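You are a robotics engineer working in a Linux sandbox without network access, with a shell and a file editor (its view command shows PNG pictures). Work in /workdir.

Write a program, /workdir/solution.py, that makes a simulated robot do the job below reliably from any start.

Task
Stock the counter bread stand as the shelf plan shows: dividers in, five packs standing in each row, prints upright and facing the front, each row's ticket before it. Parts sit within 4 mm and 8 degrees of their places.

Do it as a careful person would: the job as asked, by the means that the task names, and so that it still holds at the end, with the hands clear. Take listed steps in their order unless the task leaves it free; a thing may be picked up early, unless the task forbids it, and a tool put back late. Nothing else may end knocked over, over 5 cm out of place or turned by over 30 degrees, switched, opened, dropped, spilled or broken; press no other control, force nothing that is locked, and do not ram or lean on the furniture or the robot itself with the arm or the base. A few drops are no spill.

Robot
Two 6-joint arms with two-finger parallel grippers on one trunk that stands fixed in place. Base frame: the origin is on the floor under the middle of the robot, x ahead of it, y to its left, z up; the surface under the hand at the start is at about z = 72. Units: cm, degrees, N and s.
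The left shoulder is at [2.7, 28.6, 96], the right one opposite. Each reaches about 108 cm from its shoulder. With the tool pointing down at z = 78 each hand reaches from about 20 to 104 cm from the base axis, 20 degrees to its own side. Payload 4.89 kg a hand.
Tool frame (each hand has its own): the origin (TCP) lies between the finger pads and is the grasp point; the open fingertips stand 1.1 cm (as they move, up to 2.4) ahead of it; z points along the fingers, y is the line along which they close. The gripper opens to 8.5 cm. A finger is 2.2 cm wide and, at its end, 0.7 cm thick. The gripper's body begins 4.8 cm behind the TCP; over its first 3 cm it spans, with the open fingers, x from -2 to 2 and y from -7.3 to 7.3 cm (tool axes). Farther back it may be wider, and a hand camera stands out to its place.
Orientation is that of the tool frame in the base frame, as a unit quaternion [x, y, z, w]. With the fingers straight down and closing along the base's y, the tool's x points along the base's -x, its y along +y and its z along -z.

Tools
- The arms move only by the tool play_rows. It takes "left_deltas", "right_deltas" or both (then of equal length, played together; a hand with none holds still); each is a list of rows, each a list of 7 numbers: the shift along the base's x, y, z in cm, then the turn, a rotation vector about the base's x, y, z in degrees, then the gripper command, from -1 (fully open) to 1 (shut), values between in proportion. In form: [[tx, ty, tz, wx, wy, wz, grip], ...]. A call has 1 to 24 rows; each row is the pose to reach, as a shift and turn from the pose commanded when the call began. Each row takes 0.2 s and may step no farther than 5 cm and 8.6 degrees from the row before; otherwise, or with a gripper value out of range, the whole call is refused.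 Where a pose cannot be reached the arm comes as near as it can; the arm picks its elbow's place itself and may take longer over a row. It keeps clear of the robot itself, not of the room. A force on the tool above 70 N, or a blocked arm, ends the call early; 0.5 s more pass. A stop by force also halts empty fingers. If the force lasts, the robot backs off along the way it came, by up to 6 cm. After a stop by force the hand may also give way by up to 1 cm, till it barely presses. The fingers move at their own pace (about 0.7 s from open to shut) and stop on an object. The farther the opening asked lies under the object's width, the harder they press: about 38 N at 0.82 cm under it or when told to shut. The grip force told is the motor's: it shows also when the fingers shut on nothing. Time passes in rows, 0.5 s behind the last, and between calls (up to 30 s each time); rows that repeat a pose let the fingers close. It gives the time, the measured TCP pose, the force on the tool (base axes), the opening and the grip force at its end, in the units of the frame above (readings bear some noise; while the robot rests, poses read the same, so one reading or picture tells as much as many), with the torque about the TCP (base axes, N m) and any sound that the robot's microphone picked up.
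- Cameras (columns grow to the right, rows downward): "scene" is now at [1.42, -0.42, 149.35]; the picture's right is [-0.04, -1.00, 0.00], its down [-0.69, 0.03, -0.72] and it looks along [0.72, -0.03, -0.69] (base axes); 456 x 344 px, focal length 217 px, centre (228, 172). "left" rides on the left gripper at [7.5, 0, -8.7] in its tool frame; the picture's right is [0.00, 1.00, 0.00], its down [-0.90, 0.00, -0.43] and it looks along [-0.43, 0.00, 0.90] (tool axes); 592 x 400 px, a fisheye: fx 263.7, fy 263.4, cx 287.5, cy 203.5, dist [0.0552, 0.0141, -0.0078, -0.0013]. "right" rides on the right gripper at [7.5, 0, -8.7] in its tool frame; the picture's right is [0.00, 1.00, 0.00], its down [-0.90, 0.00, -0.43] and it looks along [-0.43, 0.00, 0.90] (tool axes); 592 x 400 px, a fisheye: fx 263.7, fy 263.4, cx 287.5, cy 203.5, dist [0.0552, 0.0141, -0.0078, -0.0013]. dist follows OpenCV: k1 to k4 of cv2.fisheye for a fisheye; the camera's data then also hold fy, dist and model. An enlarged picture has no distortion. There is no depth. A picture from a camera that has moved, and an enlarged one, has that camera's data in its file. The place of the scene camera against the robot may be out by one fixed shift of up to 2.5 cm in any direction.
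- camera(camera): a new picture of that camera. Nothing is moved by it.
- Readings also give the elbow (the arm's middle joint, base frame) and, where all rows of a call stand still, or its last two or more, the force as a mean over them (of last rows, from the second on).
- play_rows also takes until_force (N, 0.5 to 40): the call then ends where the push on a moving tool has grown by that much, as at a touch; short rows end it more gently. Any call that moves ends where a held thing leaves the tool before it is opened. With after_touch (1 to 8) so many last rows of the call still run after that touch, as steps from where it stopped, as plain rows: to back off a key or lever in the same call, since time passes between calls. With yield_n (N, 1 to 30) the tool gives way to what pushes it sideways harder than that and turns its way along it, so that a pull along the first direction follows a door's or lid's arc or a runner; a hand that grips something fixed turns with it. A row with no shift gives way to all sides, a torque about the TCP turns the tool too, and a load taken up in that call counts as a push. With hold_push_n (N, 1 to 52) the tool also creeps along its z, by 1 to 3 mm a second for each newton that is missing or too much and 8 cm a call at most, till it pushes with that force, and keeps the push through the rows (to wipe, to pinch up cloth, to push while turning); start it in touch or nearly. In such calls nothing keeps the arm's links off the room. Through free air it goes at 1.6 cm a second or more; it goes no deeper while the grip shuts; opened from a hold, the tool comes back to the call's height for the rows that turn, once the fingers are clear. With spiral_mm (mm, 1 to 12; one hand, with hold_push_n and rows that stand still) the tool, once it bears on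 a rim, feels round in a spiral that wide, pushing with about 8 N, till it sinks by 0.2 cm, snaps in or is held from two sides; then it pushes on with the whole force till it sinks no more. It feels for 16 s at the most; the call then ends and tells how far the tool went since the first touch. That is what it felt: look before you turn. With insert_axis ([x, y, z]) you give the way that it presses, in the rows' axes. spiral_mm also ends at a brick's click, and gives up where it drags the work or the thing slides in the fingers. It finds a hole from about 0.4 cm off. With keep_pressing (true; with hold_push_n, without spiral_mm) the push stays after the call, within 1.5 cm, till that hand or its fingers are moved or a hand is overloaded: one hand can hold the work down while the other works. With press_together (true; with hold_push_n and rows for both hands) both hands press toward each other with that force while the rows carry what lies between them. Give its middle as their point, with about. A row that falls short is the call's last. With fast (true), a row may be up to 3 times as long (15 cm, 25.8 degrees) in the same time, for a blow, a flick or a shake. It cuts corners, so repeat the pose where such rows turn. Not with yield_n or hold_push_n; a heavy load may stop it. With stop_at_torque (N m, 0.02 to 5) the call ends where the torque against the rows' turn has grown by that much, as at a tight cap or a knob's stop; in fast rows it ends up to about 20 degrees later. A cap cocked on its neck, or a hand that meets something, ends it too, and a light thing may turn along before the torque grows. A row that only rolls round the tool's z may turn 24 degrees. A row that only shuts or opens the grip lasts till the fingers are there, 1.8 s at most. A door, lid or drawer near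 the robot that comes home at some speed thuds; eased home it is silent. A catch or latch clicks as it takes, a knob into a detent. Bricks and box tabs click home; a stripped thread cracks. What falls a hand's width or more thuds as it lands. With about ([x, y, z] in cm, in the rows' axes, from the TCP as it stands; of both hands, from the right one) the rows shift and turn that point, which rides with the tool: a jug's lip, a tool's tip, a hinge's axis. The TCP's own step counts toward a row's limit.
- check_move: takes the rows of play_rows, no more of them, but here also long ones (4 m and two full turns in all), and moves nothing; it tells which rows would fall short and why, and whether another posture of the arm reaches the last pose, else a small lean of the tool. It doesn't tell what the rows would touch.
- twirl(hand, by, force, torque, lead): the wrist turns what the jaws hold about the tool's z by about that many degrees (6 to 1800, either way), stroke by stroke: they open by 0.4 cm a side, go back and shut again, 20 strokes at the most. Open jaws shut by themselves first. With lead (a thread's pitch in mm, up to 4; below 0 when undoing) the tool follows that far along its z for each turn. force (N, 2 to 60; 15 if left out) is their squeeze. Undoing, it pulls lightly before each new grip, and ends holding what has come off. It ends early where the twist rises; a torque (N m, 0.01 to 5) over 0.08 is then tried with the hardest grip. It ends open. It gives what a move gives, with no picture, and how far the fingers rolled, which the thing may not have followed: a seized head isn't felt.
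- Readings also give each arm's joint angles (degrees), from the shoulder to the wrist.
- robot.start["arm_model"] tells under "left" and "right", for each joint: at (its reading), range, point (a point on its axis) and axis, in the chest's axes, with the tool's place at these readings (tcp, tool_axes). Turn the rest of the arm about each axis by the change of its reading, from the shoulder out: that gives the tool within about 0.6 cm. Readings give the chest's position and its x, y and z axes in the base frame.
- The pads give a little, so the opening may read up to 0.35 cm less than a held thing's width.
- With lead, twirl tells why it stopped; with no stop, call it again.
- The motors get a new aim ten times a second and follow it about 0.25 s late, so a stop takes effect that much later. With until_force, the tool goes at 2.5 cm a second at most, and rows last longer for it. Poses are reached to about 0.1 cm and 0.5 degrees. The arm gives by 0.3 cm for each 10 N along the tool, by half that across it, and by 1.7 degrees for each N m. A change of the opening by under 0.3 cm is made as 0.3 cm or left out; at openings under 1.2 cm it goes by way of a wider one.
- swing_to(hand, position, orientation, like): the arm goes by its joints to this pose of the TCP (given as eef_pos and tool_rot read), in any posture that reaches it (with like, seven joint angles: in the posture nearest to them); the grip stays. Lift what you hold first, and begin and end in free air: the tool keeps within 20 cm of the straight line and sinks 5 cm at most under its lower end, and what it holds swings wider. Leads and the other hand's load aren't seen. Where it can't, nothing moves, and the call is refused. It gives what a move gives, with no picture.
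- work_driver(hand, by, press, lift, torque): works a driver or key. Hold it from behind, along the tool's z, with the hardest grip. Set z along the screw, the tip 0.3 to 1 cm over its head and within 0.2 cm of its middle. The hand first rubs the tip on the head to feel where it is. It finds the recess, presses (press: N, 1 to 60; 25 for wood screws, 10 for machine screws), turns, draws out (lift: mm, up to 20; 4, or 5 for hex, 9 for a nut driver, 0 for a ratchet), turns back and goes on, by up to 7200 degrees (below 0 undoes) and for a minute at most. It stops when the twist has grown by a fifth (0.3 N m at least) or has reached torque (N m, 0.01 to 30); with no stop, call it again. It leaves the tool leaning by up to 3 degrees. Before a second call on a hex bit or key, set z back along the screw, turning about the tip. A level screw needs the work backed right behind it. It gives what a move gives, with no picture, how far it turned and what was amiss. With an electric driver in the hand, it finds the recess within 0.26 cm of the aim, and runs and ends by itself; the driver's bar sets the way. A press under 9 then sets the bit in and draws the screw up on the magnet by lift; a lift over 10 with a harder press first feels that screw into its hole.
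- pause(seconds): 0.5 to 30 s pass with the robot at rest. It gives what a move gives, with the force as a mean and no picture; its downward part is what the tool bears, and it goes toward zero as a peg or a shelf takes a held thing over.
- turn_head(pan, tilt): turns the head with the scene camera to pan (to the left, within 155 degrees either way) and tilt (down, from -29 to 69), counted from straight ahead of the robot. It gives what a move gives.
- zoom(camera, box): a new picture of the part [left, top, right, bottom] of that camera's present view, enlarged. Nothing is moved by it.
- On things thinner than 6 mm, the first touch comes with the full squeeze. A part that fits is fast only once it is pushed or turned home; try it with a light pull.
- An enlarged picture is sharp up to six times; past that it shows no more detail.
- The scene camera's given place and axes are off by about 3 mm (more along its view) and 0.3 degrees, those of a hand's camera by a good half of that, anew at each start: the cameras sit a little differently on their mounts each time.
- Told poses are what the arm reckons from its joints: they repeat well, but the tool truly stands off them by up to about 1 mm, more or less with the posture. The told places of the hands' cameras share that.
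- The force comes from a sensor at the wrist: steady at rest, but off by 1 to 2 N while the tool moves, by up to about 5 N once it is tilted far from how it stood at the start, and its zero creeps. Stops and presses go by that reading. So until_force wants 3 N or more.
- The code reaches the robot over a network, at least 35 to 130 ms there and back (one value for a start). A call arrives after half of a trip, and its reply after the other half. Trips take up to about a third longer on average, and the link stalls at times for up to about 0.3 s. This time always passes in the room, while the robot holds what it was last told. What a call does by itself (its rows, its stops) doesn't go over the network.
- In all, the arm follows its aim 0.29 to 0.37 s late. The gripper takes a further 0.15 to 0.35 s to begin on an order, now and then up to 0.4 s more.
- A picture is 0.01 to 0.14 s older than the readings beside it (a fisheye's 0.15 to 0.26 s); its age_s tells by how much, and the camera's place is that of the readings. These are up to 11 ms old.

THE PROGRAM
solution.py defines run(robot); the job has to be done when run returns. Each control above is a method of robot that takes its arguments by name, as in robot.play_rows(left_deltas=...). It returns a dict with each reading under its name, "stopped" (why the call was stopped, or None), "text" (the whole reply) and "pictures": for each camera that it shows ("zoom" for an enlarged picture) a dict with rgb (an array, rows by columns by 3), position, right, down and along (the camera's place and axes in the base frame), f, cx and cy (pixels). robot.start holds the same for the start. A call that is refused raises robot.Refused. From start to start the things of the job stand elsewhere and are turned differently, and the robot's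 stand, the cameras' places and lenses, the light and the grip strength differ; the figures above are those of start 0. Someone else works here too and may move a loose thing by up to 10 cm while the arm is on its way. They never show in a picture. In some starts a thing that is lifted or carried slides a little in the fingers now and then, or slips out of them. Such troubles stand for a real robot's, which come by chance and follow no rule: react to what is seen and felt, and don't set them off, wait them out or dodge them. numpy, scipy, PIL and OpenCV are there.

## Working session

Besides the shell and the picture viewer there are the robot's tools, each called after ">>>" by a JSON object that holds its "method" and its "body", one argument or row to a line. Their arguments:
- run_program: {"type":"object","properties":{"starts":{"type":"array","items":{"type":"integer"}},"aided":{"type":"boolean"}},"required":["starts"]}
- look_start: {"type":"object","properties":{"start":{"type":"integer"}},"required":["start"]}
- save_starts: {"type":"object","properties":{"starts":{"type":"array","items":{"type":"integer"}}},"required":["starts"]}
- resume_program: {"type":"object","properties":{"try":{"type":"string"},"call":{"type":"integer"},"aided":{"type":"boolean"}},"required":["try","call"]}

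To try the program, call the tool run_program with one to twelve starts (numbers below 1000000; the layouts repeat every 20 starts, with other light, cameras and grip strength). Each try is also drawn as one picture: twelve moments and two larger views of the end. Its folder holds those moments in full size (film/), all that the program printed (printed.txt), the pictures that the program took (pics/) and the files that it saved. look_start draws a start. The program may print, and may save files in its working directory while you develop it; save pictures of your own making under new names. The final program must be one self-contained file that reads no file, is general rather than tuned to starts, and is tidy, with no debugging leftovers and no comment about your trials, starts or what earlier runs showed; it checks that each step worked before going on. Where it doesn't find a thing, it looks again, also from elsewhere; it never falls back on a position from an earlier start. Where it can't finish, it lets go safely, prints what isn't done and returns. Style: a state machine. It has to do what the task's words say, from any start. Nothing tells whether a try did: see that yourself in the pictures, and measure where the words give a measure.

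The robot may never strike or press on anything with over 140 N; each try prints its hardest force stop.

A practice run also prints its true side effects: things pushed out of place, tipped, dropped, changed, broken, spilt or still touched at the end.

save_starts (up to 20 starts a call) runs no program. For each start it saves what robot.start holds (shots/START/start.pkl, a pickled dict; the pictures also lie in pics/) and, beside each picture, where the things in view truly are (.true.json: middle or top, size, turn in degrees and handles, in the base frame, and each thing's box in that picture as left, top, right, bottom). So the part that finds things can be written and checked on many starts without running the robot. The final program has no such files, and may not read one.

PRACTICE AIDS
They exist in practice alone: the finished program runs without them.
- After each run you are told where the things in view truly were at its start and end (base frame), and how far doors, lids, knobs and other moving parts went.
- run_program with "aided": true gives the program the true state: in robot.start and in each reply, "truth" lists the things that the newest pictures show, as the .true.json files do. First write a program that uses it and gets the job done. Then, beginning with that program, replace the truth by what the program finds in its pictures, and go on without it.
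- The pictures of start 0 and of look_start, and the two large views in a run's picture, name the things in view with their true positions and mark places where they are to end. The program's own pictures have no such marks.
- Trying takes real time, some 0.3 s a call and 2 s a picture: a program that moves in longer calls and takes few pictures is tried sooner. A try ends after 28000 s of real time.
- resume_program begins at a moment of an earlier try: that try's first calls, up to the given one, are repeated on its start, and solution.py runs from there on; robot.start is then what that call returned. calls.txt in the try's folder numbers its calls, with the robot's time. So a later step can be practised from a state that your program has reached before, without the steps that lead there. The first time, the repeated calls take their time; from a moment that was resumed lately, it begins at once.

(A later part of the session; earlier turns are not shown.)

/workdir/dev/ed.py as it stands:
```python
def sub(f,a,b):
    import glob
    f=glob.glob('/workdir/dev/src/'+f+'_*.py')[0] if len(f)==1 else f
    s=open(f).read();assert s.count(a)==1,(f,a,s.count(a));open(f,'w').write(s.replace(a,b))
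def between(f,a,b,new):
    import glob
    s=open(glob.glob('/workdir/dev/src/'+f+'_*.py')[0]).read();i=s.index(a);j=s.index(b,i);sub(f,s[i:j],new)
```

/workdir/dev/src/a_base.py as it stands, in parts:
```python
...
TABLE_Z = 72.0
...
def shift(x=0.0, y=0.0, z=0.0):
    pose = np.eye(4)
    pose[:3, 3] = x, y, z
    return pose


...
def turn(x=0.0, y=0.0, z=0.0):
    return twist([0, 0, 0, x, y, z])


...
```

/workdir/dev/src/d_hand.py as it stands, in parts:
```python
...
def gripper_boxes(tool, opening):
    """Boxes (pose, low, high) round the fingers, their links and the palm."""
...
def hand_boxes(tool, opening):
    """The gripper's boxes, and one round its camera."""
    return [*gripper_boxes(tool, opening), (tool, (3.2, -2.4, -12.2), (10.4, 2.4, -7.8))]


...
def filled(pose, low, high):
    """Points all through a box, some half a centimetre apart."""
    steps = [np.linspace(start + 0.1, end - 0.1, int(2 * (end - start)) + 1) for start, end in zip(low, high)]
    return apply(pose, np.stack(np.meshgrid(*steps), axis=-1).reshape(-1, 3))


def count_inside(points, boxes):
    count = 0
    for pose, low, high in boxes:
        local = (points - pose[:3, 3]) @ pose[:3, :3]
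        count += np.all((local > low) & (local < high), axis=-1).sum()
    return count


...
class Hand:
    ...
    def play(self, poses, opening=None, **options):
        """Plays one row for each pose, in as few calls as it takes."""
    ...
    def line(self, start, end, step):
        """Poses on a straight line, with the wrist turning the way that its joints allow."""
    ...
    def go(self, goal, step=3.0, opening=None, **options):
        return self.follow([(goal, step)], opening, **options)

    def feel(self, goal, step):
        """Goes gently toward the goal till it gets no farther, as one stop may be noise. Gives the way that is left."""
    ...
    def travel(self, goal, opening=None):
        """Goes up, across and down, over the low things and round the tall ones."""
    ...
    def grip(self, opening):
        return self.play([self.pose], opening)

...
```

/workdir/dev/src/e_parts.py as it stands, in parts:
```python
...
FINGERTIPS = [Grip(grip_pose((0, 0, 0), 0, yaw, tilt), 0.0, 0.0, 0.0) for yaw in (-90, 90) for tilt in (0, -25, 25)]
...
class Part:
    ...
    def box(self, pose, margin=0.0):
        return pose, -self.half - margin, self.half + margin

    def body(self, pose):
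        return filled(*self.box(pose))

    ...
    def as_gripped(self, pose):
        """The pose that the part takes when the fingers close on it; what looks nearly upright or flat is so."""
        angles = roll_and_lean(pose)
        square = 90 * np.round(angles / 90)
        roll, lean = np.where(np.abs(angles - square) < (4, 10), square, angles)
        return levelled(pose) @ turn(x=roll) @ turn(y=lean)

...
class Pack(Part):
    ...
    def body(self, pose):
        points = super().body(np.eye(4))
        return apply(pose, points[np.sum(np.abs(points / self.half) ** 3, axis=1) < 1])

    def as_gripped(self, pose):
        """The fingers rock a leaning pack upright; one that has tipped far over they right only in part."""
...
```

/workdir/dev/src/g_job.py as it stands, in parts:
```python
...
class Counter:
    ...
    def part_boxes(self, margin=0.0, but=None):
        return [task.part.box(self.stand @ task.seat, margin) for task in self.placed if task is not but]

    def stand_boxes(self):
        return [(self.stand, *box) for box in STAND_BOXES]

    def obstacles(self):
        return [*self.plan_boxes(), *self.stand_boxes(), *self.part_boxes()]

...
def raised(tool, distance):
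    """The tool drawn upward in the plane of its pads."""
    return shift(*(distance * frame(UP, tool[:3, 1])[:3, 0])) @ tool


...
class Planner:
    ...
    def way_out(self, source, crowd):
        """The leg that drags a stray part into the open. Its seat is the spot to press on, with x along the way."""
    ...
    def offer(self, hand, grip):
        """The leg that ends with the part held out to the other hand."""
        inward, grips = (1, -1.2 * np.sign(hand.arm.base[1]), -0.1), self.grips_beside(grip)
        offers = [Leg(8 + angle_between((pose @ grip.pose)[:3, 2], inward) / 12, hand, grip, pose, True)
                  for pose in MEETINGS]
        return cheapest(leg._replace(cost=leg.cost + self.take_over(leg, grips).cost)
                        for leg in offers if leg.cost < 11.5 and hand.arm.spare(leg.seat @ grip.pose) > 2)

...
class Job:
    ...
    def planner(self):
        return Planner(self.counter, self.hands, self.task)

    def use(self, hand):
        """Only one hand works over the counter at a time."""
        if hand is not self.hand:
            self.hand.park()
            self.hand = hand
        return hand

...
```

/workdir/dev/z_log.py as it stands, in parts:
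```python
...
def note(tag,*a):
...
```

View /tmp/m.png

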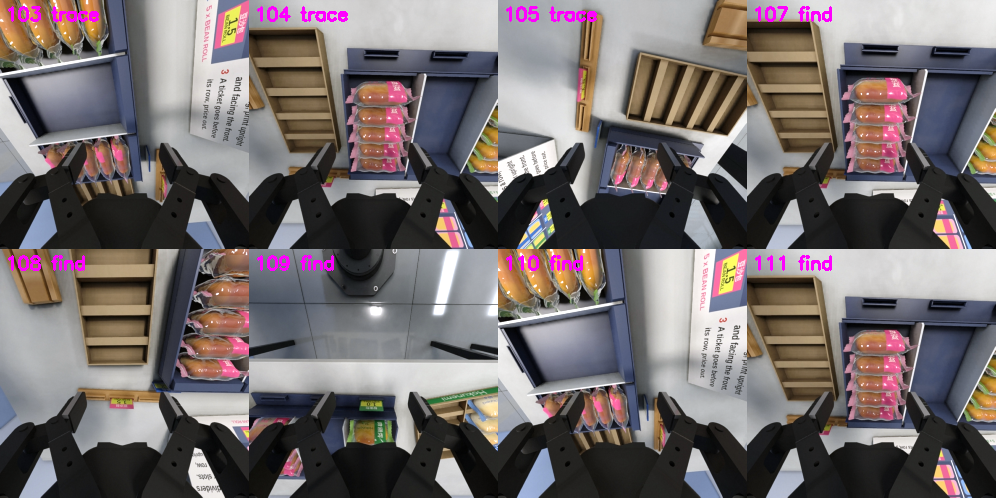

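```bash
cd /workdir/dev; PYTHONPATH=. python - <<'E'
from ed import sub, between
between('g','''    def way_out(self''','''    def offer(self''','''    def way_out(self, source, crowd):
        """The hand that drags a stray part into the open, its pose with the fingertips in the part, and the shift."""
        part, ways = self.part, [(np.inf, None, None, None)]
        margin, top = 1.0 * (part.half > part.half.min()), part.body(source)[:, 2].max() - source[2, 3]
        for angle in range(0, 360, 30):
            spot = shift(*source[:3, 3]) @ turn(z=angle) @ shift(x=-part.half[2] / 2)
            holds = {hold: cost + count_inside(crowd, gripper_boxes(shift(z=top) @ spot @ hold[1].pose, 0.0)) / 6
                     for hold, cost in self.holds([shift(z=top) @ spot], FINGERTIPS, 0.6).items()}
            bumps = 0
            for distance in (3, 6, 9, 12) if holds else ():
                way, (hand, grip) = shift(*(distance * spot[:3, 0])), min(holds, key=holds.get)
                moved = part.as_gripped(way @ source)
                bumps += count_inside(crowd, [part.box(moved)]) / 30
                cramped = count_inside(crowd, [part.box(moved, margin), part.box(moved, 3 * margin)]) / 60
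                cramped += 8 * (not self.holds([moved], part.edge_grips, 0.6)) + max(EDGE_X + 7 - moved[0, 3], 0)
                ways.append((holds[hand, grip] + distance + bumps + cramped, hand, spot @ grip.pose, way))
        return min(ways, key=lambda way: way[0])[1:]

''')
sub('g','''DRAG = 3.0
''','')
sub('g','''COUNTER = np.array([(x, y, TABLE_Z + z) for x, z in ((48, 0), (118, 28))''','''COUNTER = np.array([(x, y, TABLE_Z + z) for x, z in ((EDGE_X, 0), (118, 28))''')
sub('a','''TABLE_Z = 72.0
''','''TABLE_Z = 72.0
EDGE_X = 48.0
''')
between('g','''        _, hand, grip, spot, *_ = self.planner()''','''        note("dragged"''','''        hand, tool, way = self.planner().way_out(self.loose[self.part][0], self.crowd)
        if hand is None or self.use(hand).travel(raised(tool, 10), 0.0):
            return self.approach
        self.last_seen = [(way @ self.loose[self.part].pop(0))[:3, 3]]
        hand.go(raised(tool, 4.5), 1.5)
        hand.feel(raised(tool, -1), 0.1)
        note("drag", self.leg.cost, self.leg.touches, way[:2, 3], (hand.pose - tool)[2, 3])
        hand.play([hand.pose] * 4 + hand.line(hand.pose, way @ hand.pose, 0.2), hold_push_n=3)
''')
sub('g','''(hand.pose - spot @ grip.pose)[:3, 3])''','''(hand.pose - tool)[:3, 3])''')
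sub('g','''        fixed = [filled(*box) for box in self.counter.stand_boxes() + self.counter.part_boxes()]
''','''        fixed = [filled(*box) for box in self.counter.obstacles()]
''')
sub('g','''(beyond.max(1) < 12)]''','''(beyond.max(1) < 15)]''')
sub('c','''(-9, -9, -0.1), (9, 9, 0.1))''','''(-13, -13, -0.1), (13, 13, 0.1))''')
sub('g','''gripper_boxes(tool @ shift(y=aside), grip.ajar))) / 3''','''hand_boxes(tool @ shift(y=aside), grip.ajar))) / 3''')
E
cat t42.py | cut -c1-260; sed -n '/^TONES/,/^}/p' src/*.py; sed -n '/^class View/,/^class Outline/p' src/c_vision.py; grep -l 'DROP' ../runs/02*/res.txt | while read f; do grep -B3 -m1 DROP $f | grep -q divider && echo $f; done
```

```text
_m2=__name__;__name__='x'
exec(open('t39.py').read())
xs=np.linspace(-10.85,10.85,15);zs=np.linspace(-2.5,2.5,6)
def ftile(x0,x1,z0,z1): return cuboid((x0,-.15,z0),(x1,.15,z1))[:2]
FACES=[f for a,b in zip(xs[::2],xs[2::2]) for c,d in ((-2.5,-1),(-1,1),(1,2.5)) for f in ftile(a,b,c,d)]
RIM=[ftile(x-.5,x+.5,z-.5,z+.5)[0]*[1,0,1] for x,z in [(x,z) for x in np.linspace(-10.3,10.3,20) for z in(-2.5,2.5)]+[(x,z) for x in(-10.85,10.85) for z in np.linspace(-2,2,10)]]
SK=[Shape('plastic',FACES),Shape('rim',RIM)]
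A=float(os.environ.get('A',.012));B=float(os.environ.get('B',2));CC=float(os.environ.get('CC',.2))
def evidence(view,skin,known):
    tones=np.log(view.colour+0.05)@np.array([[1,0,0],[-1,1,1],[0,-1,0]],np.float32)
    grid=np.stack(np.meshgrid(*(np.arange(2,size,4) for size in view.size)),axis=-1)
    shown=view.shows(view.onto(grid,TABLE_Z+3).reshape(-1,3)).reshape(grid.shape[:2]);shown=cv2.resize(shown.astype(np.float32),view.size.tolist())
    white=np.exp(-.5*np.sum(((tones-(0,0,.2))/(.08,.08,.5))**2,2)).astype(np.float32)
    pl=np.log(.2+.8*white)+CC
    e=cv2.morphologyEx(cv2.GaussianBlur(tones[...,2],(0,0),.7),cv2.MORPH_GRADIENT,np.ones((3,3)))/2
    rim=np.clip(e/A,0,B+1)*cv2.dilate(white,np.ones((5,5)))-1
    taken=sum((view.cover(Shape('x',cuboid(-Divider.half,Divider.half)),p) for p in known),np.zeros(shown.shape));most=np.where(cv2.dilate(taken,np.ones((15,15)))>0,0,3.5)
    return [(shown*np.minimum(m,most)).astype(np.float32) for m in(pl,rim)]
def likeness(skin,views,odds,poses):
    total=np.zeros(len(poses))
    for view,maps in zip(views,odds):
        local=(inverse(view.pose)[:3]@poses).astype(np.float32);sight=-np.einsum("nij,ni->nj",local[...,:3],unit(local[...,3]))
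        for shape,image in zip(skin,maps):
            points=local[...,:3]@shape.middles.T.astype(np.float32)+local[...,3:]
            pixels=view.focal*(points[:,:2]/points[:,2:]).transpose(0,2,1)+view.centre
            seen=sight@shape.areas.T if shape.paint!='rim' else .6
            total+=np.sum(sample(image,pixels)*np.maximum(seen,0),axis=1)
    return total/len(views)
if _m2=='__main__':
  ims=[]
  for k,(run,R,name,idx,T) in enumerate(cases2()):
    if name!='divider': continue
    V=[R.view(i) for i in idx[:3]];c=np.array(T[0][0])
    fs=[]
    for j in range(3): fs.append(locate(SK,V,strewn(c+[3,-3,0],12),[f.pose for f in fs]))
    def d(f):
        t=min(T,key=lambda t:np.linalg.norm(f.pose[:3,3]-t[0]));P=f.pose
        return '%.0f %s t%.0f/%d'%(f.share,((P[:3,3]-t[0])@P[:3,:3]).round(1),np.degrees(np.arccos(abs(P[2,2]))),t[2])
    print(k,*map(d,fs),sep=' | ',flush=True)
    v=V[0];im=cv2.resize(cv2.getRectSubPix(overlay(v,[(Shape('dark',cuboid(-Divider.half,Divider.half)),f.pose) for f in fs[:2]],reach=1),(340,340),tuple(map(float,v.project(c)))),(240,240),interpolation=cv2.INTER_AREA);ims.append(im)
  mont(ims,4)
TONES = {
    "green": ((-0.69, 0.48, -0.3), (0.13, 0.09, 0.3)), "green seam": ((-0.15, 0.31, -0.3), (0.04, 0.09, 0.3)),
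    "blue": ((-0.69, -0.57, -0.67), (0.15, 0.08, 0.3)), "blue seam": ((-0.13, -0.19, -0.5), (0.05, 0.06, 0.25)),
    "pink": ((0.81, -0.38, -0.6), (0.11, 0.07, 0.3)), "pink seam": ((0.23, -0.08, -0.35), (0.04, 0.04, 0.3)),
    "green bun": ((0.25, 0.54, -0.2), (0.09, 0.15, 0.24)), "label": ((0, 0, -0.05), (0.05, 0.06, 0.25)),
    "blue bun": ((0.13, 0.3, -0.14), (0.03, 0.05, 0.16)), "film": ((0.03, 0.06, -0.55), (0.05, 0.09, 0.35)),
    "pink bun": ((0.27, 0.22, -0.3), (0.08, 0.11, 0.27)), "yellow": ((0, 0.9, -0.15), (0.05, 0.25, 0.35)),
}
class View:
    """An undistorted picture, its camera's pose, and the boxes (pose, low, high) that hide things in it."""

    def __init__(self, picture, white, correction, screens=()):
        self.pose = frame(picture["right"], picture["along"], picture["position"]) @ correction
        self.focal, self.centre = picture["f"], np.array([picture["cx"], picture["cy"]]) - 0.5
        self.colour = cv2.GaussianBlur((picture["rgb"] / white).astype(np.float32), (0, 0), 0.8)
        self.size = np.array(self.colour.shape[1::-1])
        self.screens = list(screens)
        self.tints, self.masks = {}, {}

    @property
    def eye(self):
        return self.pose[:3, 3]

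    def project(self, points):
        local = (np.asarray(points) - self.eye) @ self.pose[:3, :3]
        return self.focal * local[..., :2] / np.maximum(local[..., 2:], 1.0) + self.centre

    def onto(self, pixels, height):
        """Where the rays through the pixels meet a level plane."""
        rays = (np.asarray(pixels) - self.centre) / self.focal @ self.pose[:3, :2].T + self.pose[:3, 2]
        return self.eye + rays * (height - self.eye[2]) / np.minimum(rays[..., 2:], -1e-3)

    def shows(self, points, screens=()):
        pixels = self.project(points)
        shown = np.all((pixels > 3) & (pixels < self.size - 4), axis=1) & ((points - self.eye) @ self.pose[:3, 2] > 1)
        for pose, low, high in [*self.screens, *screens]:
            eye = apply(inverse(pose), self.eye)
            shares = (np.array([low, high]) - eye)[:, None] / (apply(inverse(pose), points) - eye + 1e-9)
            entry, leave = shares.min(0).max(1), shares.max(0).min(1)
            shown &= (entry > np.minimum(leave, 1)) | (leave < 0)
        return shown

    def tint(self, paint):
        if paint not in self.tints:
            self.tints[paint] = tint(paint, self.colour)
        return self.tints[paint]

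    def mask(self, paint):
        if paint not in self.masks:
            self.masks[paint] = np.clip(5 * self.tint(paint) - 2.5, 0, 1)
        return self.masks[paint]

    def painted(self, paint, points):
        """The share of the points that look painted."""
        return float(sample(self.mask(paint), self.project(points)[None]).mean())

    def draw(self, shape, pose):
        """The shape as a small black and white picture, and the pixel at its top left."""
        pixels = np.clip(self.project(apply(pose, shape.starts)), -self.size, 2 * self.size)
        corner = np.clip(pixels.min(0), 0, self.size).astype(int) - 6
        canvas = np.zeros((np.clip(pixels.max(0), 0, self.size).astype(int) + 7 - corner)[::-1], np.uint8)
        for index in np.flatnonzero(shape.facing(apply(inverse(pose), self.eye))):
            cv2.fillConvexPoly(canvas, (16 * (pixels[shape.owners == index] - corner)).astype(np.int32), 1, shift=4)
        return canvas, corner

    def cover(self, shape, pose):
        """The shape as a black and white picture of the view's size."""
        drawn, corner = self.draw(shape, pose)
        return cv2.warpAffine(drawn, np.column_stack([np.eye(2), corner]), self.size.tolist())

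    def spots(self, paint, height, cell):
        """Places on the counter, one to a cell of that size, where the paint shows at that height."""
        points = self.onto(np.argwhere(self.mask(paint)[::2, ::2] > 0.5)[:, ::-1] * 2, height)
        points = points[on_counter(points)]
        points = points[self.shows(points)]
        _, cells, counts = np.unique(np.round(points[:, :2] / cell), axis=0, return_inverse=True, return_counts=True)
        return [points[cells.ravel() == index].mean(0) for index in np.argsort(-counts) if counts[index] >= 5]


def on_counter(points):
    return (np.abs(points[..., 0] - 80) < 42) & (np.abs(points[..., 1]) < 80)


def sample(image, pixels):
    return cv2.remap(image, pixels.astype(np.float32), None, cv2.INTER_LINEAR, borderMode=cv2.BORDER_REPLICATE)


class Outline:
```

```bash
cd /workdir/dev && ls && cat b.sh && wc -l src/*.py && cat src/a_base.py src/b_shapes.py
```

```text
all.png
b.sh
bak
c.py
dump.py
e.sh
e1.py
e10.py
e11.py
e12.py
e2.py
e3.py
e4.py
e5.py
e6.py
e7.py
e8.py
e9.py
ed.py
f.sh
g.py
h.py
kin.py
lib0.py
m.png
mk.sh
mont.py
p.py
q.py
r.sh
s.py
src
summ.py
t1.py
t10.py
t11.py
t12.py
t13.py
t14.py
t15.py
t16.py
t17.py
t18.py
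t19.py
t2.py
t20.py
t21.py
t22.py
t23.py
t24.py
t25.py
t26.py
t27.py
t28.py
t29.py
t3.py
t30.py
t31.py
t32.py
t33.py
t34.py
t35.py
t36.py
t37.py
t38.py
t39.py
t4.py
t40.py
t41.py
t42.py
t43.py
t44.py
t45.py
t46.py
t47.py
t48.py
t49.py
t5.py
t50.py
t51.py
t52.py
t53.py
t6.py
t7.py
t8.py
t9.py
tri.py
v.py
w.py
x1.py
x2.py
x3.py
x4.py
x5.py
x6.py
x7.py
x_base.py
x_drop.py
z_log.py
#!/bin/bash
cd /workdir/dev
if [ "$1" = final ]; then cat src/*.py | grep -v '^ *note(' > ../solution.py; else cat src/*.py z_log.py "$@" > ../solution.py; fi
python -m pyflakes ../solution.py 2>/dev/null; python -c "import ast;ast.parse(open('/workdir/solution.py').read())"; wc -l ../solution.py
   92 src/a_base.py
  149 src/b_shapes.py
  269 src/c_vision.py
  236 src/d_hand.py
  259 src/e_parts.py
   94 src/f_cameras.py
  673 src/g_job.py
 1772 total
"""Stocks the counter bread stand: dividers, then packs, then tickets.

Lengths are in cm and angles in degrees; a pose is a 4 x 4 matrix in the base frame.
The axes of the stand and of every part: x to its back, y to its left, z to its top.
"""
import collections
import dataclasses
import itertools

import cv2
import numpy as np
from scipy import ndimage
from scipy.spatial.transform import Rotation

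TABLE_Z = 72.0
EDGE_X = 48.0
UP = np.array([0.0, 0.0, 1.0])


# ---------------------------------------------------------------- poses

def shift(x=0.0, y=0.0, z=0.0):
    pose = np.eye(4)
    pose[:3, 3] = x, y, z
    return pose


def twist(vector):
    """The pose made of a shift (first three numbers) and a rotation vector (last three)."""
    pose = shift(*vector[:3])
    pose[:3, :3] = cv2.Rodrigues(np.radians(np.asarray(vector[3:], float)))[0]
    return pose


def untwist(pose):
    return np.concatenate([pose[:3, 3], Rotation.from_matrix(pose[:3, :3]).as_rotvec(degrees=True)])


def turn(x=0.0, y=0.0, z=0.0):
    return twist([0, 0, 0, x, y, z])


def frame(x_axis, z_axis, origin=(0, 0, 0)):
    """The pose with this z axis, and with its x axis as near to the given one as can be."""
    z_axis = unit(z_axis)
    y_axis = unit(np.cross(z_axis, x_axis))
    pose = shift(*origin)
    pose[:3, :3] = np.column_stack([np.cross(y_axis, z_axis), y_axis, z_axis])
    return pose


def unit(vector):
    vector = np.asarray(vector, float)
    return vector / np.maximum(np.linalg.norm(vector, axis=-1, keepdims=True), 1e-9)


def inverse(pose):
    return np.linalg.inv(pose)


def apply(pose, points):
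    return np.asarray(points, float) @ pose[:3, :3].T + pose[:3, 3]


def heading(pose):
    """The turn about the vertical, taken from the pose's y axis."""
    return np.degrees(np.arctan2(-pose[0, 1], pose[1, 1]))


def levelled(pose):
    return shift(*pose[:3, 3]) @ turn(z=heading(pose))


def angle_between(first, second):
    return np.degrees(np.arccos(np.clip(unit(first) @ unit(second), -1, 1)))


def roll_and_lean(pose):
    """The turns about x and then about y that take the levelled pose to this one."""
    return np.degrees([np.arcsin(np.clip(pose[2, 1], -1, 1)), np.arctan2(-pose[2, 0], pose[2, 2])])


def apart(first, second):
    """Distance and angle between two poses."""
    between = untwist(inverse(first) @ second)
    return np.linalg.norm(between[:3]), np.linalg.norm(between[3:])


def near(first, second, distance, angle):
    return bool(np.all(np.array(apart(first, second)) < (distance, angle)))


# ---------------------------------------------------------------- what the things look like

def tint(paint, colour):
    """How much each pixel of a white-balanced picture looks like the paint: about 1 on it, under 0.5 off it."""
    if isinstance(paint, tuple):
        return np.max([tint(each, colour) for each in paint], axis=0)
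    red, green, blue = cv2.split(colour)
    level = colour.max(2) + 0.25
    if paint == "green":
        amount = np.minimum(green - red, 2 * (green - blue)) / level / 0.40
    elif paint == "blue":
        amount = np.min([blue - red, 2 * (blue - green), 3 * (green - red)], axis=0) / level / 0.46 - 0.35
    elif paint == "pink":
        amount = np.minimum(red - green, 3 * (blue - green)) / level / 0.46
    elif paint == "yellow":
        amount = np.minimum(red - blue, green - blue - 4 * (red - green)) / level / 0.5
    elif paint == "wood":
        amount = np.min([red - blue, 3 * (red - green), 3 * (green - blue)], axis=0) / level / 0.36
    elif paint == "crust":
        amount = np.min([red - blue, 2 * (red - green), 4 * (green - blue + 0.1)], axis=0) / level / 0.22
    elif paint == "slate":
        amount = 2 * np.log((blue + 0.05) / (red + 0.05)) - np.log(red + 0.3)
    elif paint == "dark":
        return -1.3 * np.log(red + 0.1)
    else:
        amount = cv2.morphologyEx(colour.min(2), cv2.MORPH_TOPHAT, np.ones((17, 17), np.uint8)) / 0.1
        amount = np.minimum(amount, 3 - 25 * np.ptp(colour, axis=2) / level)
    if paint in COLOURS:
        amount = cv2.morphologyEx(amount, cv2.MORPH_CLOSE, cv2.getStructuringElement(cv2.MORPH_ELLIPSE, (9, 9)))
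    return np.clip(amount, -0.2, 1.1)


# A tone is log(red / green), log(green / blue), log(green). Each paint has a usual tone and a spread round it.
TONES = {
    "green": ((-0.69, 0.48, -0.3), (0.13, 0.09, 0.3)), "green seam": ((-0.15, 0.31, -0.3), (0.04, 0.09, 0.3)),
    "blue": ((-0.69, -0.57, -0.67), (0.15, 0.08, 0.3)), "blue seam": ((-0.13, -0.19, -0.5), (0.05, 0.06, 0.25)),
    "pink": ((0.81, -0.38, -0.6), (0.11, 0.07, 0.3)), "pink seam": ((0.23, -0.08, -0.35), (0.04, 0.04, 0.3)),
    "green bun": ((0.25, 0.54, -0.2), (0.09, 0.15, 0.24)), "label": ((0, 0, -0.05), (0.05, 0.06, 0.25)),
    "blue bun": ((0.13, 0.3, -0.14), (0.03, 0.05, 0.16)), "film": ((0.03, 0.06, -0.55), (0.05, 0.09, 0.35)),
    "pink bun": ((0.27, 0.22, -0.3), (0.08, 0.11, 0.27)), "yellow": ((0, 0.9, -0.15), (0.05, 0.25, 0.35)),
}


class Shape:
    """Flat faces in one paint, each with its corners counter-clockwise as seen from outside."""

    def __init__(self, paint, *face_lists):
        self.paint = paint
        self.faces = [np.array(face, float) for faces in face_lists for face in faces]
        self.middles = np.array([face.mean(0) for face in self.faces])
        self.areas = np.array([np.cross(face, np.roll(face, -1, 0)).sum(0) / 2 for face in self.faces])
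        self.starts = np.concatenate(self.faces)
        self.ends = np.concatenate([np.roll(face, -1, 0) for face in self.faces])
        self.owners = np.repeat(np.arange(len(self.faces)), [len(face) for face in self.faces])
        edges = list(zip(map(tuple, self.starts.round(3)), map(tuple, self.ends.round(3))))
        owner_of = dict(zip(edges, self.owners))
        self.neighbours = np.array([owner_of.get((end, start), -1) for start, end in edges])

    def facing(self, eye):
        return np.sum(self.areas * (eye - self.middles), axis=1) > 0

    def contour(self, eye):
        """Starts and ends of the edges that have a visible face on one side only."""
        facing = np.append(self.facing(eye), False)
        chosen = facing[self.owners] & ~facing[self.neighbours]
        return self.starts[chosen], self.ends[chosen]


def prism(section, right, left):
    """The faces of a convex (x, z) section that is drawn out along y."""
    near, far = (np.array([(x, y, z) for x, z in section], float) for y in (right, left))
    middle = (near.mean(0) + far.mean(0)) / 2
    faces = [near, far] + [np.array([near[i - 1], near[i], far[i], far[i - 1]]) for i in range(len(near))]
    return [face if np.cross(face[1] - face[0], face[2] - face[1]) @ (face[0] - middle) > 0 else face[::-1]
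            for face in faces]


def strip(path, right, left):
    """The faces of an (x, z) path, going up and back, that is drawn out along y."""
    return [[(x0, left, z0), (x0, right, z0), (x1, right, z1), (x1, left, z1)]
            for (x0, z0), (x1, z1) in zip(path, path[1:])]


def cuboid(low, high):
    return prism([(low[0], low[2]), (high[0], low[2]), (high[0], high[2]), (low[0], high[2])], low[1], high[1])


def plate(right, left, bottom, top, x=0.0):
    """One upright face that looks to the front."""
    return strip([(x, bottom), (x, top)], right, left)


def tiles(across, upward, x):
    """An upright face, cut into tiles at the given y and z, that looks away from the origin."""
    return [face[::-1] if x > 0 else face for sides in zip(across, across[1:]) for ends in zip(upward, upward[1:])
            for face in plate(*sides, *ends, x)]


def hull(rings, angles, roundness):
    """Faces between oval rings (y, depth, height) that lie round the y axis; angle 0 is at the front."""
    out, up = (np.sign(wave) * np.abs(wave.round(6)) ** roundness
               for wave in (np.cos(np.radians(angles)), np.sin(np.radians(angles))))
    loops = [np.column_stack([-depth * out, y + 0.06 * out, height * up]) for y, depth, height in rings]
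    return [[left[i], right[i], right[i + 1], left[i + 1]]
            for right, left in zip(loops, loops[1:]) for i in range(len(angles) - 1)]


def uncovered(faces, cover, gap):
    """Those of the faces that lie at least so far from all faces of the cover."""
    middles = np.mean(cover, axis=1)
    return [face for face in faces if np.linalg.norm(middles - np.mean(face, axis=0), axis=1).min() > gap]


BAND = hull([(0.9, 1.54, 2.82), (2.35, 1.57, 3.13), (3.67, 1.26, 3.06)], np.linspace(-90, 90, 11), 0.78)
BUN = hull([(y, 1.29 * size, 2.69 * size) for y, size in zip(
    (-4.0, -3.8, -3.3, -2.47, 0.1, 2.65, 3.5, 3.97, 4.17), (0.02, 0.6, 0.82, 0.96, 1, 0.96, 0.82, 0.6, 0.02))],
    np.linspace(0, 360, 17), 0.66)
FILM = hull([(y, 1.6 * depth, 3.1) for y, depth in zip(
    (-4.4, -3.3, -1.7, 0, 1.7, 3.3, 4.4), (0.45, 0.85, 1, 1, 1, 0.85, 0.45))], np.linspace(0, 360, 17), 0.78)
LABEL = hull([(y, 1.55, 3.0) for y in np.linspace(-3.3, 3.3, 5)], np.linspace(157, 236, 5), 0.78)
SEAMS = [face for y in (-5.5, 4.5) for z in (-3, -1.5, 0, 1.5) for face in cuboid((-0.1, y, z), (0.1, y + 1, z + 1.5))]
COLOURS = ("green", "blue", "pink")
ROW_Y = (12.6, 0.0, -12.6)
SLOT_Y = (6.3, -6.3)
STAND_BOXES = [
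    ((-13.02, -19.05, 0), (13.0, 19.05, 0.78)),
    ((-9.35, -19.05, 0), (13.0, 19.05, 2.4)),
    ((-9.3, -19.05, 0), (-8.68, 19.05, 4.58)),
    ((-8.65, 18.75, 0), (13.0, 19.07, 6.75)),
    ((-8.65, -19.07, 0), (13.0, -18.75, 6.75)),
    ((11.16, -18.75, 0), (13.0, 18.75, 8.0)),
    ((12.75, -19.07, 0), (13.0, 19.07, 8.0)),
    *(((-12.72, y - 3.2, 0), (-11.6, y + 3.2, 1.83)) for y in ROW_Y),
]
SIDE_BOXES = [((-14, y - 0.5, 0), (14, y + 0.5, 8.2)) for y in (-19, 19)]
STAND = Shape("slate", *(cuboid(*box) for box in STAND_BOXES))
SLOTS = Shape("dark", *(strip(path, y - 0.24, y + 0.24) for y in SLOT_Y
                        for path in ([(9.69, 2.4), (11.16, 8.0), (12.75, 8.0)], [(-9.2, 4.5), (-8.68, 4.5)])))
PLAN_LEAN = turn(y=29.5)
PLAN_BOX = ((-1.2, -22.2, -1), (15.0, 22.2, 31.5))
PLAN_COLUMNS = (15.4, 7.1, -1.2)
PLAN = [Shape("yellow", *(plate(y - 2.08, y + 2.08, 4.03, 5.93) for y in PLAN_COLUMNS)),
        Shape("slate", plate(-5.5, 19.7, 3.15, 25.05))]
PAD = [(-1.1, -2.65), (1.1, -2.65), (1.1, 0.9), (0.9, 1.1), (-0.9, 1.1), (-1.1, 0.9)]
OPEN_PADS = Shape("dark", prism(PAD, 4.26, 4.96), prism(PAD, -4.96, -4.26))
FINGER_BACKS = [(np.eye(4), low, high) for low, high in (
    ((-3, 4.85, -5), (3, 9, 0.85)), ((-3, -9, -5), (3, -4.85, 0.85)), ((-1.3, -9, -2.7), (0, 9, -2.3)))]
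```

```bash
cd /workdir/dev && cat src/e_parts.py
```

```text
# ---------------------------------------------------------------- the kinds of part

@dataclasses.dataclass(frozen=True, eq=False)
class Grip:
    """The tool's pose in the part's axes, the part's width between the pads, and the openings before and in the hold."""

    pose: np.ndarray
    width: float
    ajar: float
    ask: float
    cost: float = 0.0
    soft: bool = False


def grip_pose(tip, width, yaw, tilt):
    """The tool coming from above with its fingertips at a point of the part, tilted in the plane of its pads."""
    return shift(*tip) @ turn(z=yaw) @ FINGERS_DOWN @ turn(y=tilt) @ shift(z=-tip_reach(width))


FINGERTIPS = [Grip(grip_pose((0, 0, 0), 0, yaw, tilt), 0.0, 0.0, 0.0) for yaw in (-90, 90) for tilt in (0, -25, 25)]


def distinct(fits, least, distance):
    """The poses of the fits that are good enough, without those that repeat a better one."""
    poses = []
    for pose, share in best_first(fits):
        if share >= least and all(apart(pose, other)[0] > distance for other in poses):
            poses.append(pose)
    return poses


class Part:
    """What the kinds of part have in common. Each kind gives:

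    half: half its size; shapes: its outlines as it stands; skin: its paints on all sides;
    grips: the ways to hold it for setting it down; edge_grips: the ways to take it up when it has fallen over;
    play_in_hand, play_in_seat: how far its pose may be off there;
    entry: its offset from the seat where it is still free; way_down: the offsets from there on, with their pace;
    push: the force that ends that way; probes: sideways shifts to try in turn if it catches;
    let_go: by how much the fingers open from it; glance: how far off the vertical it is best seen."""

    skin, edge_grips, least_evidence = [], [], np.inf
    symmetries = [np.eye(4)]
    glance, least_share = 13, 0.3

    def fit_in_hand(self, view, guess):
        return fit(self.shapes, [view], guess, self.play_in_hand, reaches=(24, 12, 6, 4), hinge=0.8)

    def box(self, pose, margin=0.0):
        return pose, -self.half - margin, self.half + margin

    def body(self, pose):
        return filled(*self.box(pose))

    def right_way_up(self, pose, views):
        """The pose, or else one that looks nearly the same and fits the views better."""
        return pose

    def as_gripped(self, pose):
        """The pose that the part takes when the fingers close on it; what looks nearly upright or flat is so."""
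        angles = roll_and_lean(pose)
        square = 90 * np.round(angles / 90)
        roll, lean = np.where(np.abs(angles - square) < (4, 10), square, angles)
        return levelled(pose) @ turn(x=roll) @ turn(y=lean)

    def as_set_down(self, seat):
        return seat

    def is_in(self, seat, pose):
        return any(near(seat @ symmetry, pose, 0.55, 8) for symmetry in self.symmetries)


def nose_down(angle, back, up):
    """A divider tipped forward about its lower back corner, and shifted."""
    return shift(10.85 + back, 0, up - 2.5) @ turn(y=-angle) @ shift(-10.85, 0, 2.5)


class Divider(Part):
    name = "divider"
    half = np.array([10.85, 0.15, 2.5])
    shapes = [Shape("white edge", strip([(-10.8, 2.5), (10.8, 2.5)], -0.16, 0.16))]
    grips = [Grip(grip_pose((0, 0, abs(tilt) / 75 - 0.7), 0.3, yaw, tilt), 0.3, 2.5, 0.0)
             for yaw in (0, 180) for tilt in (0, -15, -30, -45)]
    play_in_hand, play_in_seat = [0, 0.05, 0, 0, 0, 0.4], [0.2, 0.3, 0.1, 0, 0.5, 1]
    entry, push, let_go = nose_down(-5.8, -1, 9), 10, 1.2
    symmetries = [np.eye(4), turn(z=180)]
    perch = nose_down(-5.8, -1, 0)
    way_down = [(nose_down(9.8, 0, 5.0), 0.15), (nose_down(0, 0, 1.3), 0.2), (shift(z=-0.3), 0.15)]
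    probes = [(0, 0), (-0.5, 0), (-0.5, 0.2), (-0.5, -0.2)]

    def clues(self, view):
        """Wood that is far from all print comes first."""
        prints = [spot for paint in (*COLOURS, "yellow") for spot in view.spots(paint, TABLE_Z + 4, 4)]
        return sorted(view.spots("wood", TABLE_Z + 2, 10),
                      key=lambda spot: -min([12, *(np.linalg.norm(spot - other) for other in prints)]))[:3]

    def sightings(self, view, expected=None):
        """Top edges that stand over a wooden rack."""
        gleam = (view.mask("white edge") > 0.5).astype(np.uint8)
        lines = cv2.HoughLinesP(gleam, 1, np.pi / 360, 50, minLineLength=60, maxLineGap=6)
        fits = []
        for line in [] if lines is None else lines.reshape(-1, 2, 2):
            ends = view.onto(line, TABLE_Z + 5.8)
            if not (on_counter(ends).all() and view.shows(ends).any()):
                continue
            guess = frame((ends[1] - ends[0]) * np.sign(ends[1, 0] - ends[0, 0] + 1e-6), UP, ends.mean(0) - 2.5 * UP)
            along = np.arange(-16, 16, 0.25)
            beside = apply(guess, [[(x, y, -1.3) for x in along] for y in (-1.0, -0.6, 0.6, 1.0)])
            wooden = along[sample(view.mask("wood"), view.project(beside)).max(0) > 0.5]
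            if len(wooden) > 24 and np.ptp(wooden) < 13:
                guess = guess @ shift(x=wooden.min() + 5)
                if not any(near(guess, found.pose, 0.6, 1) for found in fits):
                    fits.append(fit(self.shapes, [view], guess, [0.5, 1, 0, 0, 0, 4], reaches=(8, 5, 3)))
        poses = distinct([found for found in fits if self.overhangs(view, found.pose)], 0.4, 2.5)
        return sorted(poses, key=lambda pose: abs(pose[1, 3]) if expected is None else apart(pose, expected)[0])

    def overhangs(self, view, pose):
        """Whether the top edge also stands out from the bare counter, as no gap between two things does."""
        lines = apply(pose, [[(x, y, 2.5) for x in np.arange(-10.5, 10.6, 0.25)] for y in (-0.6, 0, 0.6)])
        bare = sample(view.colour, view.project(lines)).min(axis=(0, 2)) > 0.5
        return np.sum(bare & (sample(view.mask("white edge"), view.project(lines))[1] > 0.5) & view.shows(lines[1])) > 10


def askew(yaw, lean, up):
    """A pack turned and leant about its bottom, and lifted. Turned, it is shorter than its row is wide."""
    return shift(0, -yaw / 130, up - 3.3) @ turn(z=yaw) @ turn(y=lean) @ shift(z=3.3)


CARTON_PITCH = 5.17


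class Pack(Part):
    half = np.array([1.75, 5.85, 3.3])
    grips = [Grip(grip_pose((0, 0, abs(tilt) / 70 - 0.2), 3.5, yaw, tilt), 3.48, 5.3, 3.31, cost, soft=True)
             for yaw, cost in ((-90, 0), (90, 1.5)) for tilt in (0, -9, 9, -17, 17, -24, 24, -31, 31)]
    edge_grips = [Grip(turn(y=side) @ grip_pose((0, y, -1.2), 6.9, yaw, tilt), 6.9, 8.2, 6.65, soft=True)
                  for side in (-90, 90) for y in (-1.3, 1.3) for yaw in (-90, 90) for tilt in (0, -20, 20)]
    least_share, least_evidence = 0.5, 18
    play_in_hand, play_in_seat = [0.03, 0.06, 0.5, 0.8, 12, 0.5], [1.0, 0.4, 0.05, 1, 10, 5]
    entry, push, let_go = askew(-20, -4, 7.2), 4, 0.55
    way_down = [(askew(-20, -4, 6.9), 0.4), (askew(-20, -7, 2.9), 0.45), (askew(0, -7, 1.2), 0.25),
                (askew(0, -7, 0.5), 0.35), (askew(0, -7, -0.2), 0.15)]
    probes = [(0, 0), (-0.2, 0), (-0.3, -0.3), (-0.3, 0.3)]

    def __init__(self, colour):
        self.name, self.colour = f"{colour} pack", colour
        self.shapes = [Shape(colour, BAND), Shape((colour, "crust"), BAND, BUN)]
        self.skin = [Shape(colour, BAND), Shape(f"{colour} seam", SEAMS), Shape("label", LABEL),
                     Shape(f"{colour} bun", uncovered(BUN, BAND + LABEL, 0.85)),
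                     Shape("film", uncovered(FILM, BAND + LABEL, 0.7))]

    def clues(self, view):
        spots = view.spots(self.colour, TABLE_Z + 5.5, 8)
        return [np.mean([other for other in spots if np.linalg.norm(other - spot) < 16], axis=0) for spot in spots]

    def sightings(self, view, expected=None):
        """Standing packs; those with none in front of them come first."""
        def has_bun(pose):
            return view.painted("crust", apply(pose, [(-0.3, y, 1.2) for y in np.linspace(-2.5, 0.3, 8)])) > 0.5

        def found_from(guesses, radius, lean, yaw):
            return search(self.shapes, view, guesses, radius, [2, 2, 0.1, 0.5, lean, yaw], 20, has_bun)

        poses = [] if expected is None else distinct(found_from([expected], 1.5, 8, 5), 0.5, 3.0)
        if not poses:
            spots = view.spots(self.colour, TABLE_Z + 5.7, 4)
            guesses = headed_all_ways(spots, shift(0.8, -2.3, -2) @ turn(y=12), 20)
            poses = distinct(found_from(guesses, 2.5, 5, 15), 0.42, 3.0)
        column = [levelled(pose) @ shift(x=CARTON_PITCH * place) @ turn(y=lean)
                  for pose in poses[:1] for place in range(-4, 2) for lean in (15, 0, 30, -15)]
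        poses = distinct(found_from(poses + column, 1.5, 8, 4), 0.5, 3.0)
        return sorted(poses, key=lambda pose: sum((inverse(pose) @ other)[0, 3] < -1 for other in poses))

    def body(self, pose):
        points = super().body(np.eye(4))
        return apply(pose, points[np.sum(np.abs(points / self.half) ** 3, axis=1) < 1])

    def as_gripped(self, pose):
        """The fingers rock a leaning pack upright; one that has tipped far over they right only in part."""
        roll, lean = roll_and_lean(pose)
        if abs(lean) > 62:
            return super().as_gripped(pose)
        rolled = levelled(pose) @ turn(x=roll if abs(roll) > 4 else 0)
        if -12 < lean < 36:
            return rolled @ shift(x=np.interp(lean, (-12, 16, 36), (0.48, -0.63, -0.1)))
        return rolled @ turn(y=np.clip(0.75 * lean, -33, 33))

    def as_set_down(self, seat):
        """Upright on the place of its bottom, which leaves room for a finger behind it."""
        return levelled(seat) @ shift(x=-3.4 * np.sin(np.radians(roll_and_lean(seat)[1])))

    def is_in(self, seat, pose):
        """Whether it stands on its place, however it leans."""
        foot = untwist(inverse(self.as_set_down(seat)) @ self.as_set_down(pose))
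        return bool(np.all(np.abs([*foot[:3], *roll_and_lean(pose), foot[5]]) < (1.1, 0.9, 0.6, 8, 38, 9)))


class Ticket(Part):
    half = np.array([0.2, 2.8, 2.2])
    grips = ([Grip(grip_pose((0, 0, 0.3), 0.4, yaw, tilt), 0.4, 1.8, 0.0)
              for yaw in (-90, 90) for tilt in (0, -15, 15, -30, 30, 45)]
             + [Grip(grip_pose((0, 0, 1.0), 0, 0, tilt) @ shift(z=1.8), 5.6, 6.6, 5.3, 4)
                for tilt in (-15, -25, -35, -45)])
    edge_grips = ([Grip(turn(y=side * slant) @ grip_pose((0, 0, -0.7), 5.6, yaw, 0), 5.6, 6.8, 5.3)
                   for side in (-1, 1) for slant in (75, 90, 120) for yaw in (0, 180)]
                  + [Grip(turn(x=side * slant) @ grip_pose((0, 0, 1.65), 0.4, yaw, 0), 0.4, 1.8, 0.0)
                     for side in (-1, 1) for slant in (90, 135) for yaw in (-90, 90)])
    least_evidence = 7
    play_in_hand, play_in_seat = [0.05, 0.25, 1, 1, 1, 1], [0.3, 0.3, 0.3, 2, 6, 2]
    entry, push, let_go = shift(z=2.8), 6, 0.9
    way_down = [(shift(z=2.0), 0.2), (shift(z=-0.4), 0.15)]
    probes = [(0, 0), (0, 0.2), (0, -0.2), (0.17, 0), (-0.17, 0)]
    glance = 38

    def __init__(self, colour):
        self.name, self.colour = f"{colour} ticket", colour
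        self.shapes = [Shape((colour, "yellow"), cuboid((-0.2, -2.8, -1.1), self.half)),
                       Shape("yellow", plate(-2.58, 2.58, -1.1, 1.0, -0.2))]
        across = np.linspace(-2.8, 2.8, 9)
        self.skin = [Shape(colour, tiles(across, np.linspace(-2.2, 2.2, 7), 0.2),
                           tiles(across, (1.05, 1.6, 2.2), -0.2), tiles(across, (-2.2, -1.6, -1.05), -0.2),
                           *(cuboid((-0.2, y, z), (0.2, y + 1.4, z + 0.01)) for y in across[:-1:2] for z in (-2.2, 2.2))),
                     Shape("yellow", tiles(0.92 * across, np.linspace(-1.05, 1.05, 4), -0.2))]

    def fit_in_hand(self, view, guess):
        """In the hand no holder hides its foot."""
        whole = Shape((self.colour, "yellow"), cuboid(-self.half, self.half))
        return fit([whole], [view], guess, self.play_in_hand, reaches=(24, 12, 6, 4), hinge=1.2)

    def right_way_up(self, pose, views):
        """Its top is where the pale lettering is."""
        view = min(views, key=lambda view: unit(apply(inverse(pose), view.eye))[0])
        lettering = [[(-0.2, y, z) for y in np.linspace(-1.2, 1.2, 13)] for z in (1.4, 1.6, 1.8)]

        def paleness(way):
            colour = sample(view.colour, view.project(apply(way, lettering)))
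            return np.median(colour.min(2) / (colour.max(2) + 0.01))

        return max((pose, pose @ turn(x=180)), key=paleness)

    def clues(self, view):
        return [pose[:3, 3] for pose in self.sightings(view)] + view.spots("yellow", TABLE_Z + 3, 10)

    def sightings(self, view, expected=None):
        """The ticket with its price in view, or from any side if it is where it was expected."""
        def along(pose, x, z):
            return apply(pose, [(x, y, z) for y in np.linspace(-2.3, 2.3, 12)])

        guesses = [] if expected is None else [expected @ turn(z=yaw) for yaw in (0, -12, 12)]
        fits = search(self.shapes, view, guesses, 1.5, [0.5, 0.5, 0.05, 0, 1.5, 4])
        if not distinct(fits, 0.5, 0):
            guesses = headed_all_ways(view.spots("yellow", TABLE_Z + 3, 4), np.eye(4), 15)
            guesses = [guess for guess in guesses if apply(inverse(guess), view.eye)[0] < -2]
            fits = [found for found in search(self.shapes, view, guesses, 2.5, [2, 2, 0.05, 0, 1, 10], tries=24)
                    if view.painted("yellow", along(found.pose, -0.2, 0.3)) > 0.3]
        fits = [found for found in fits if view.painted(self.colour, along(found.pose, -0.1, 2.1)) > 0.2]
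        return distinct(fits, 0.5, 4.0)[:1]
```

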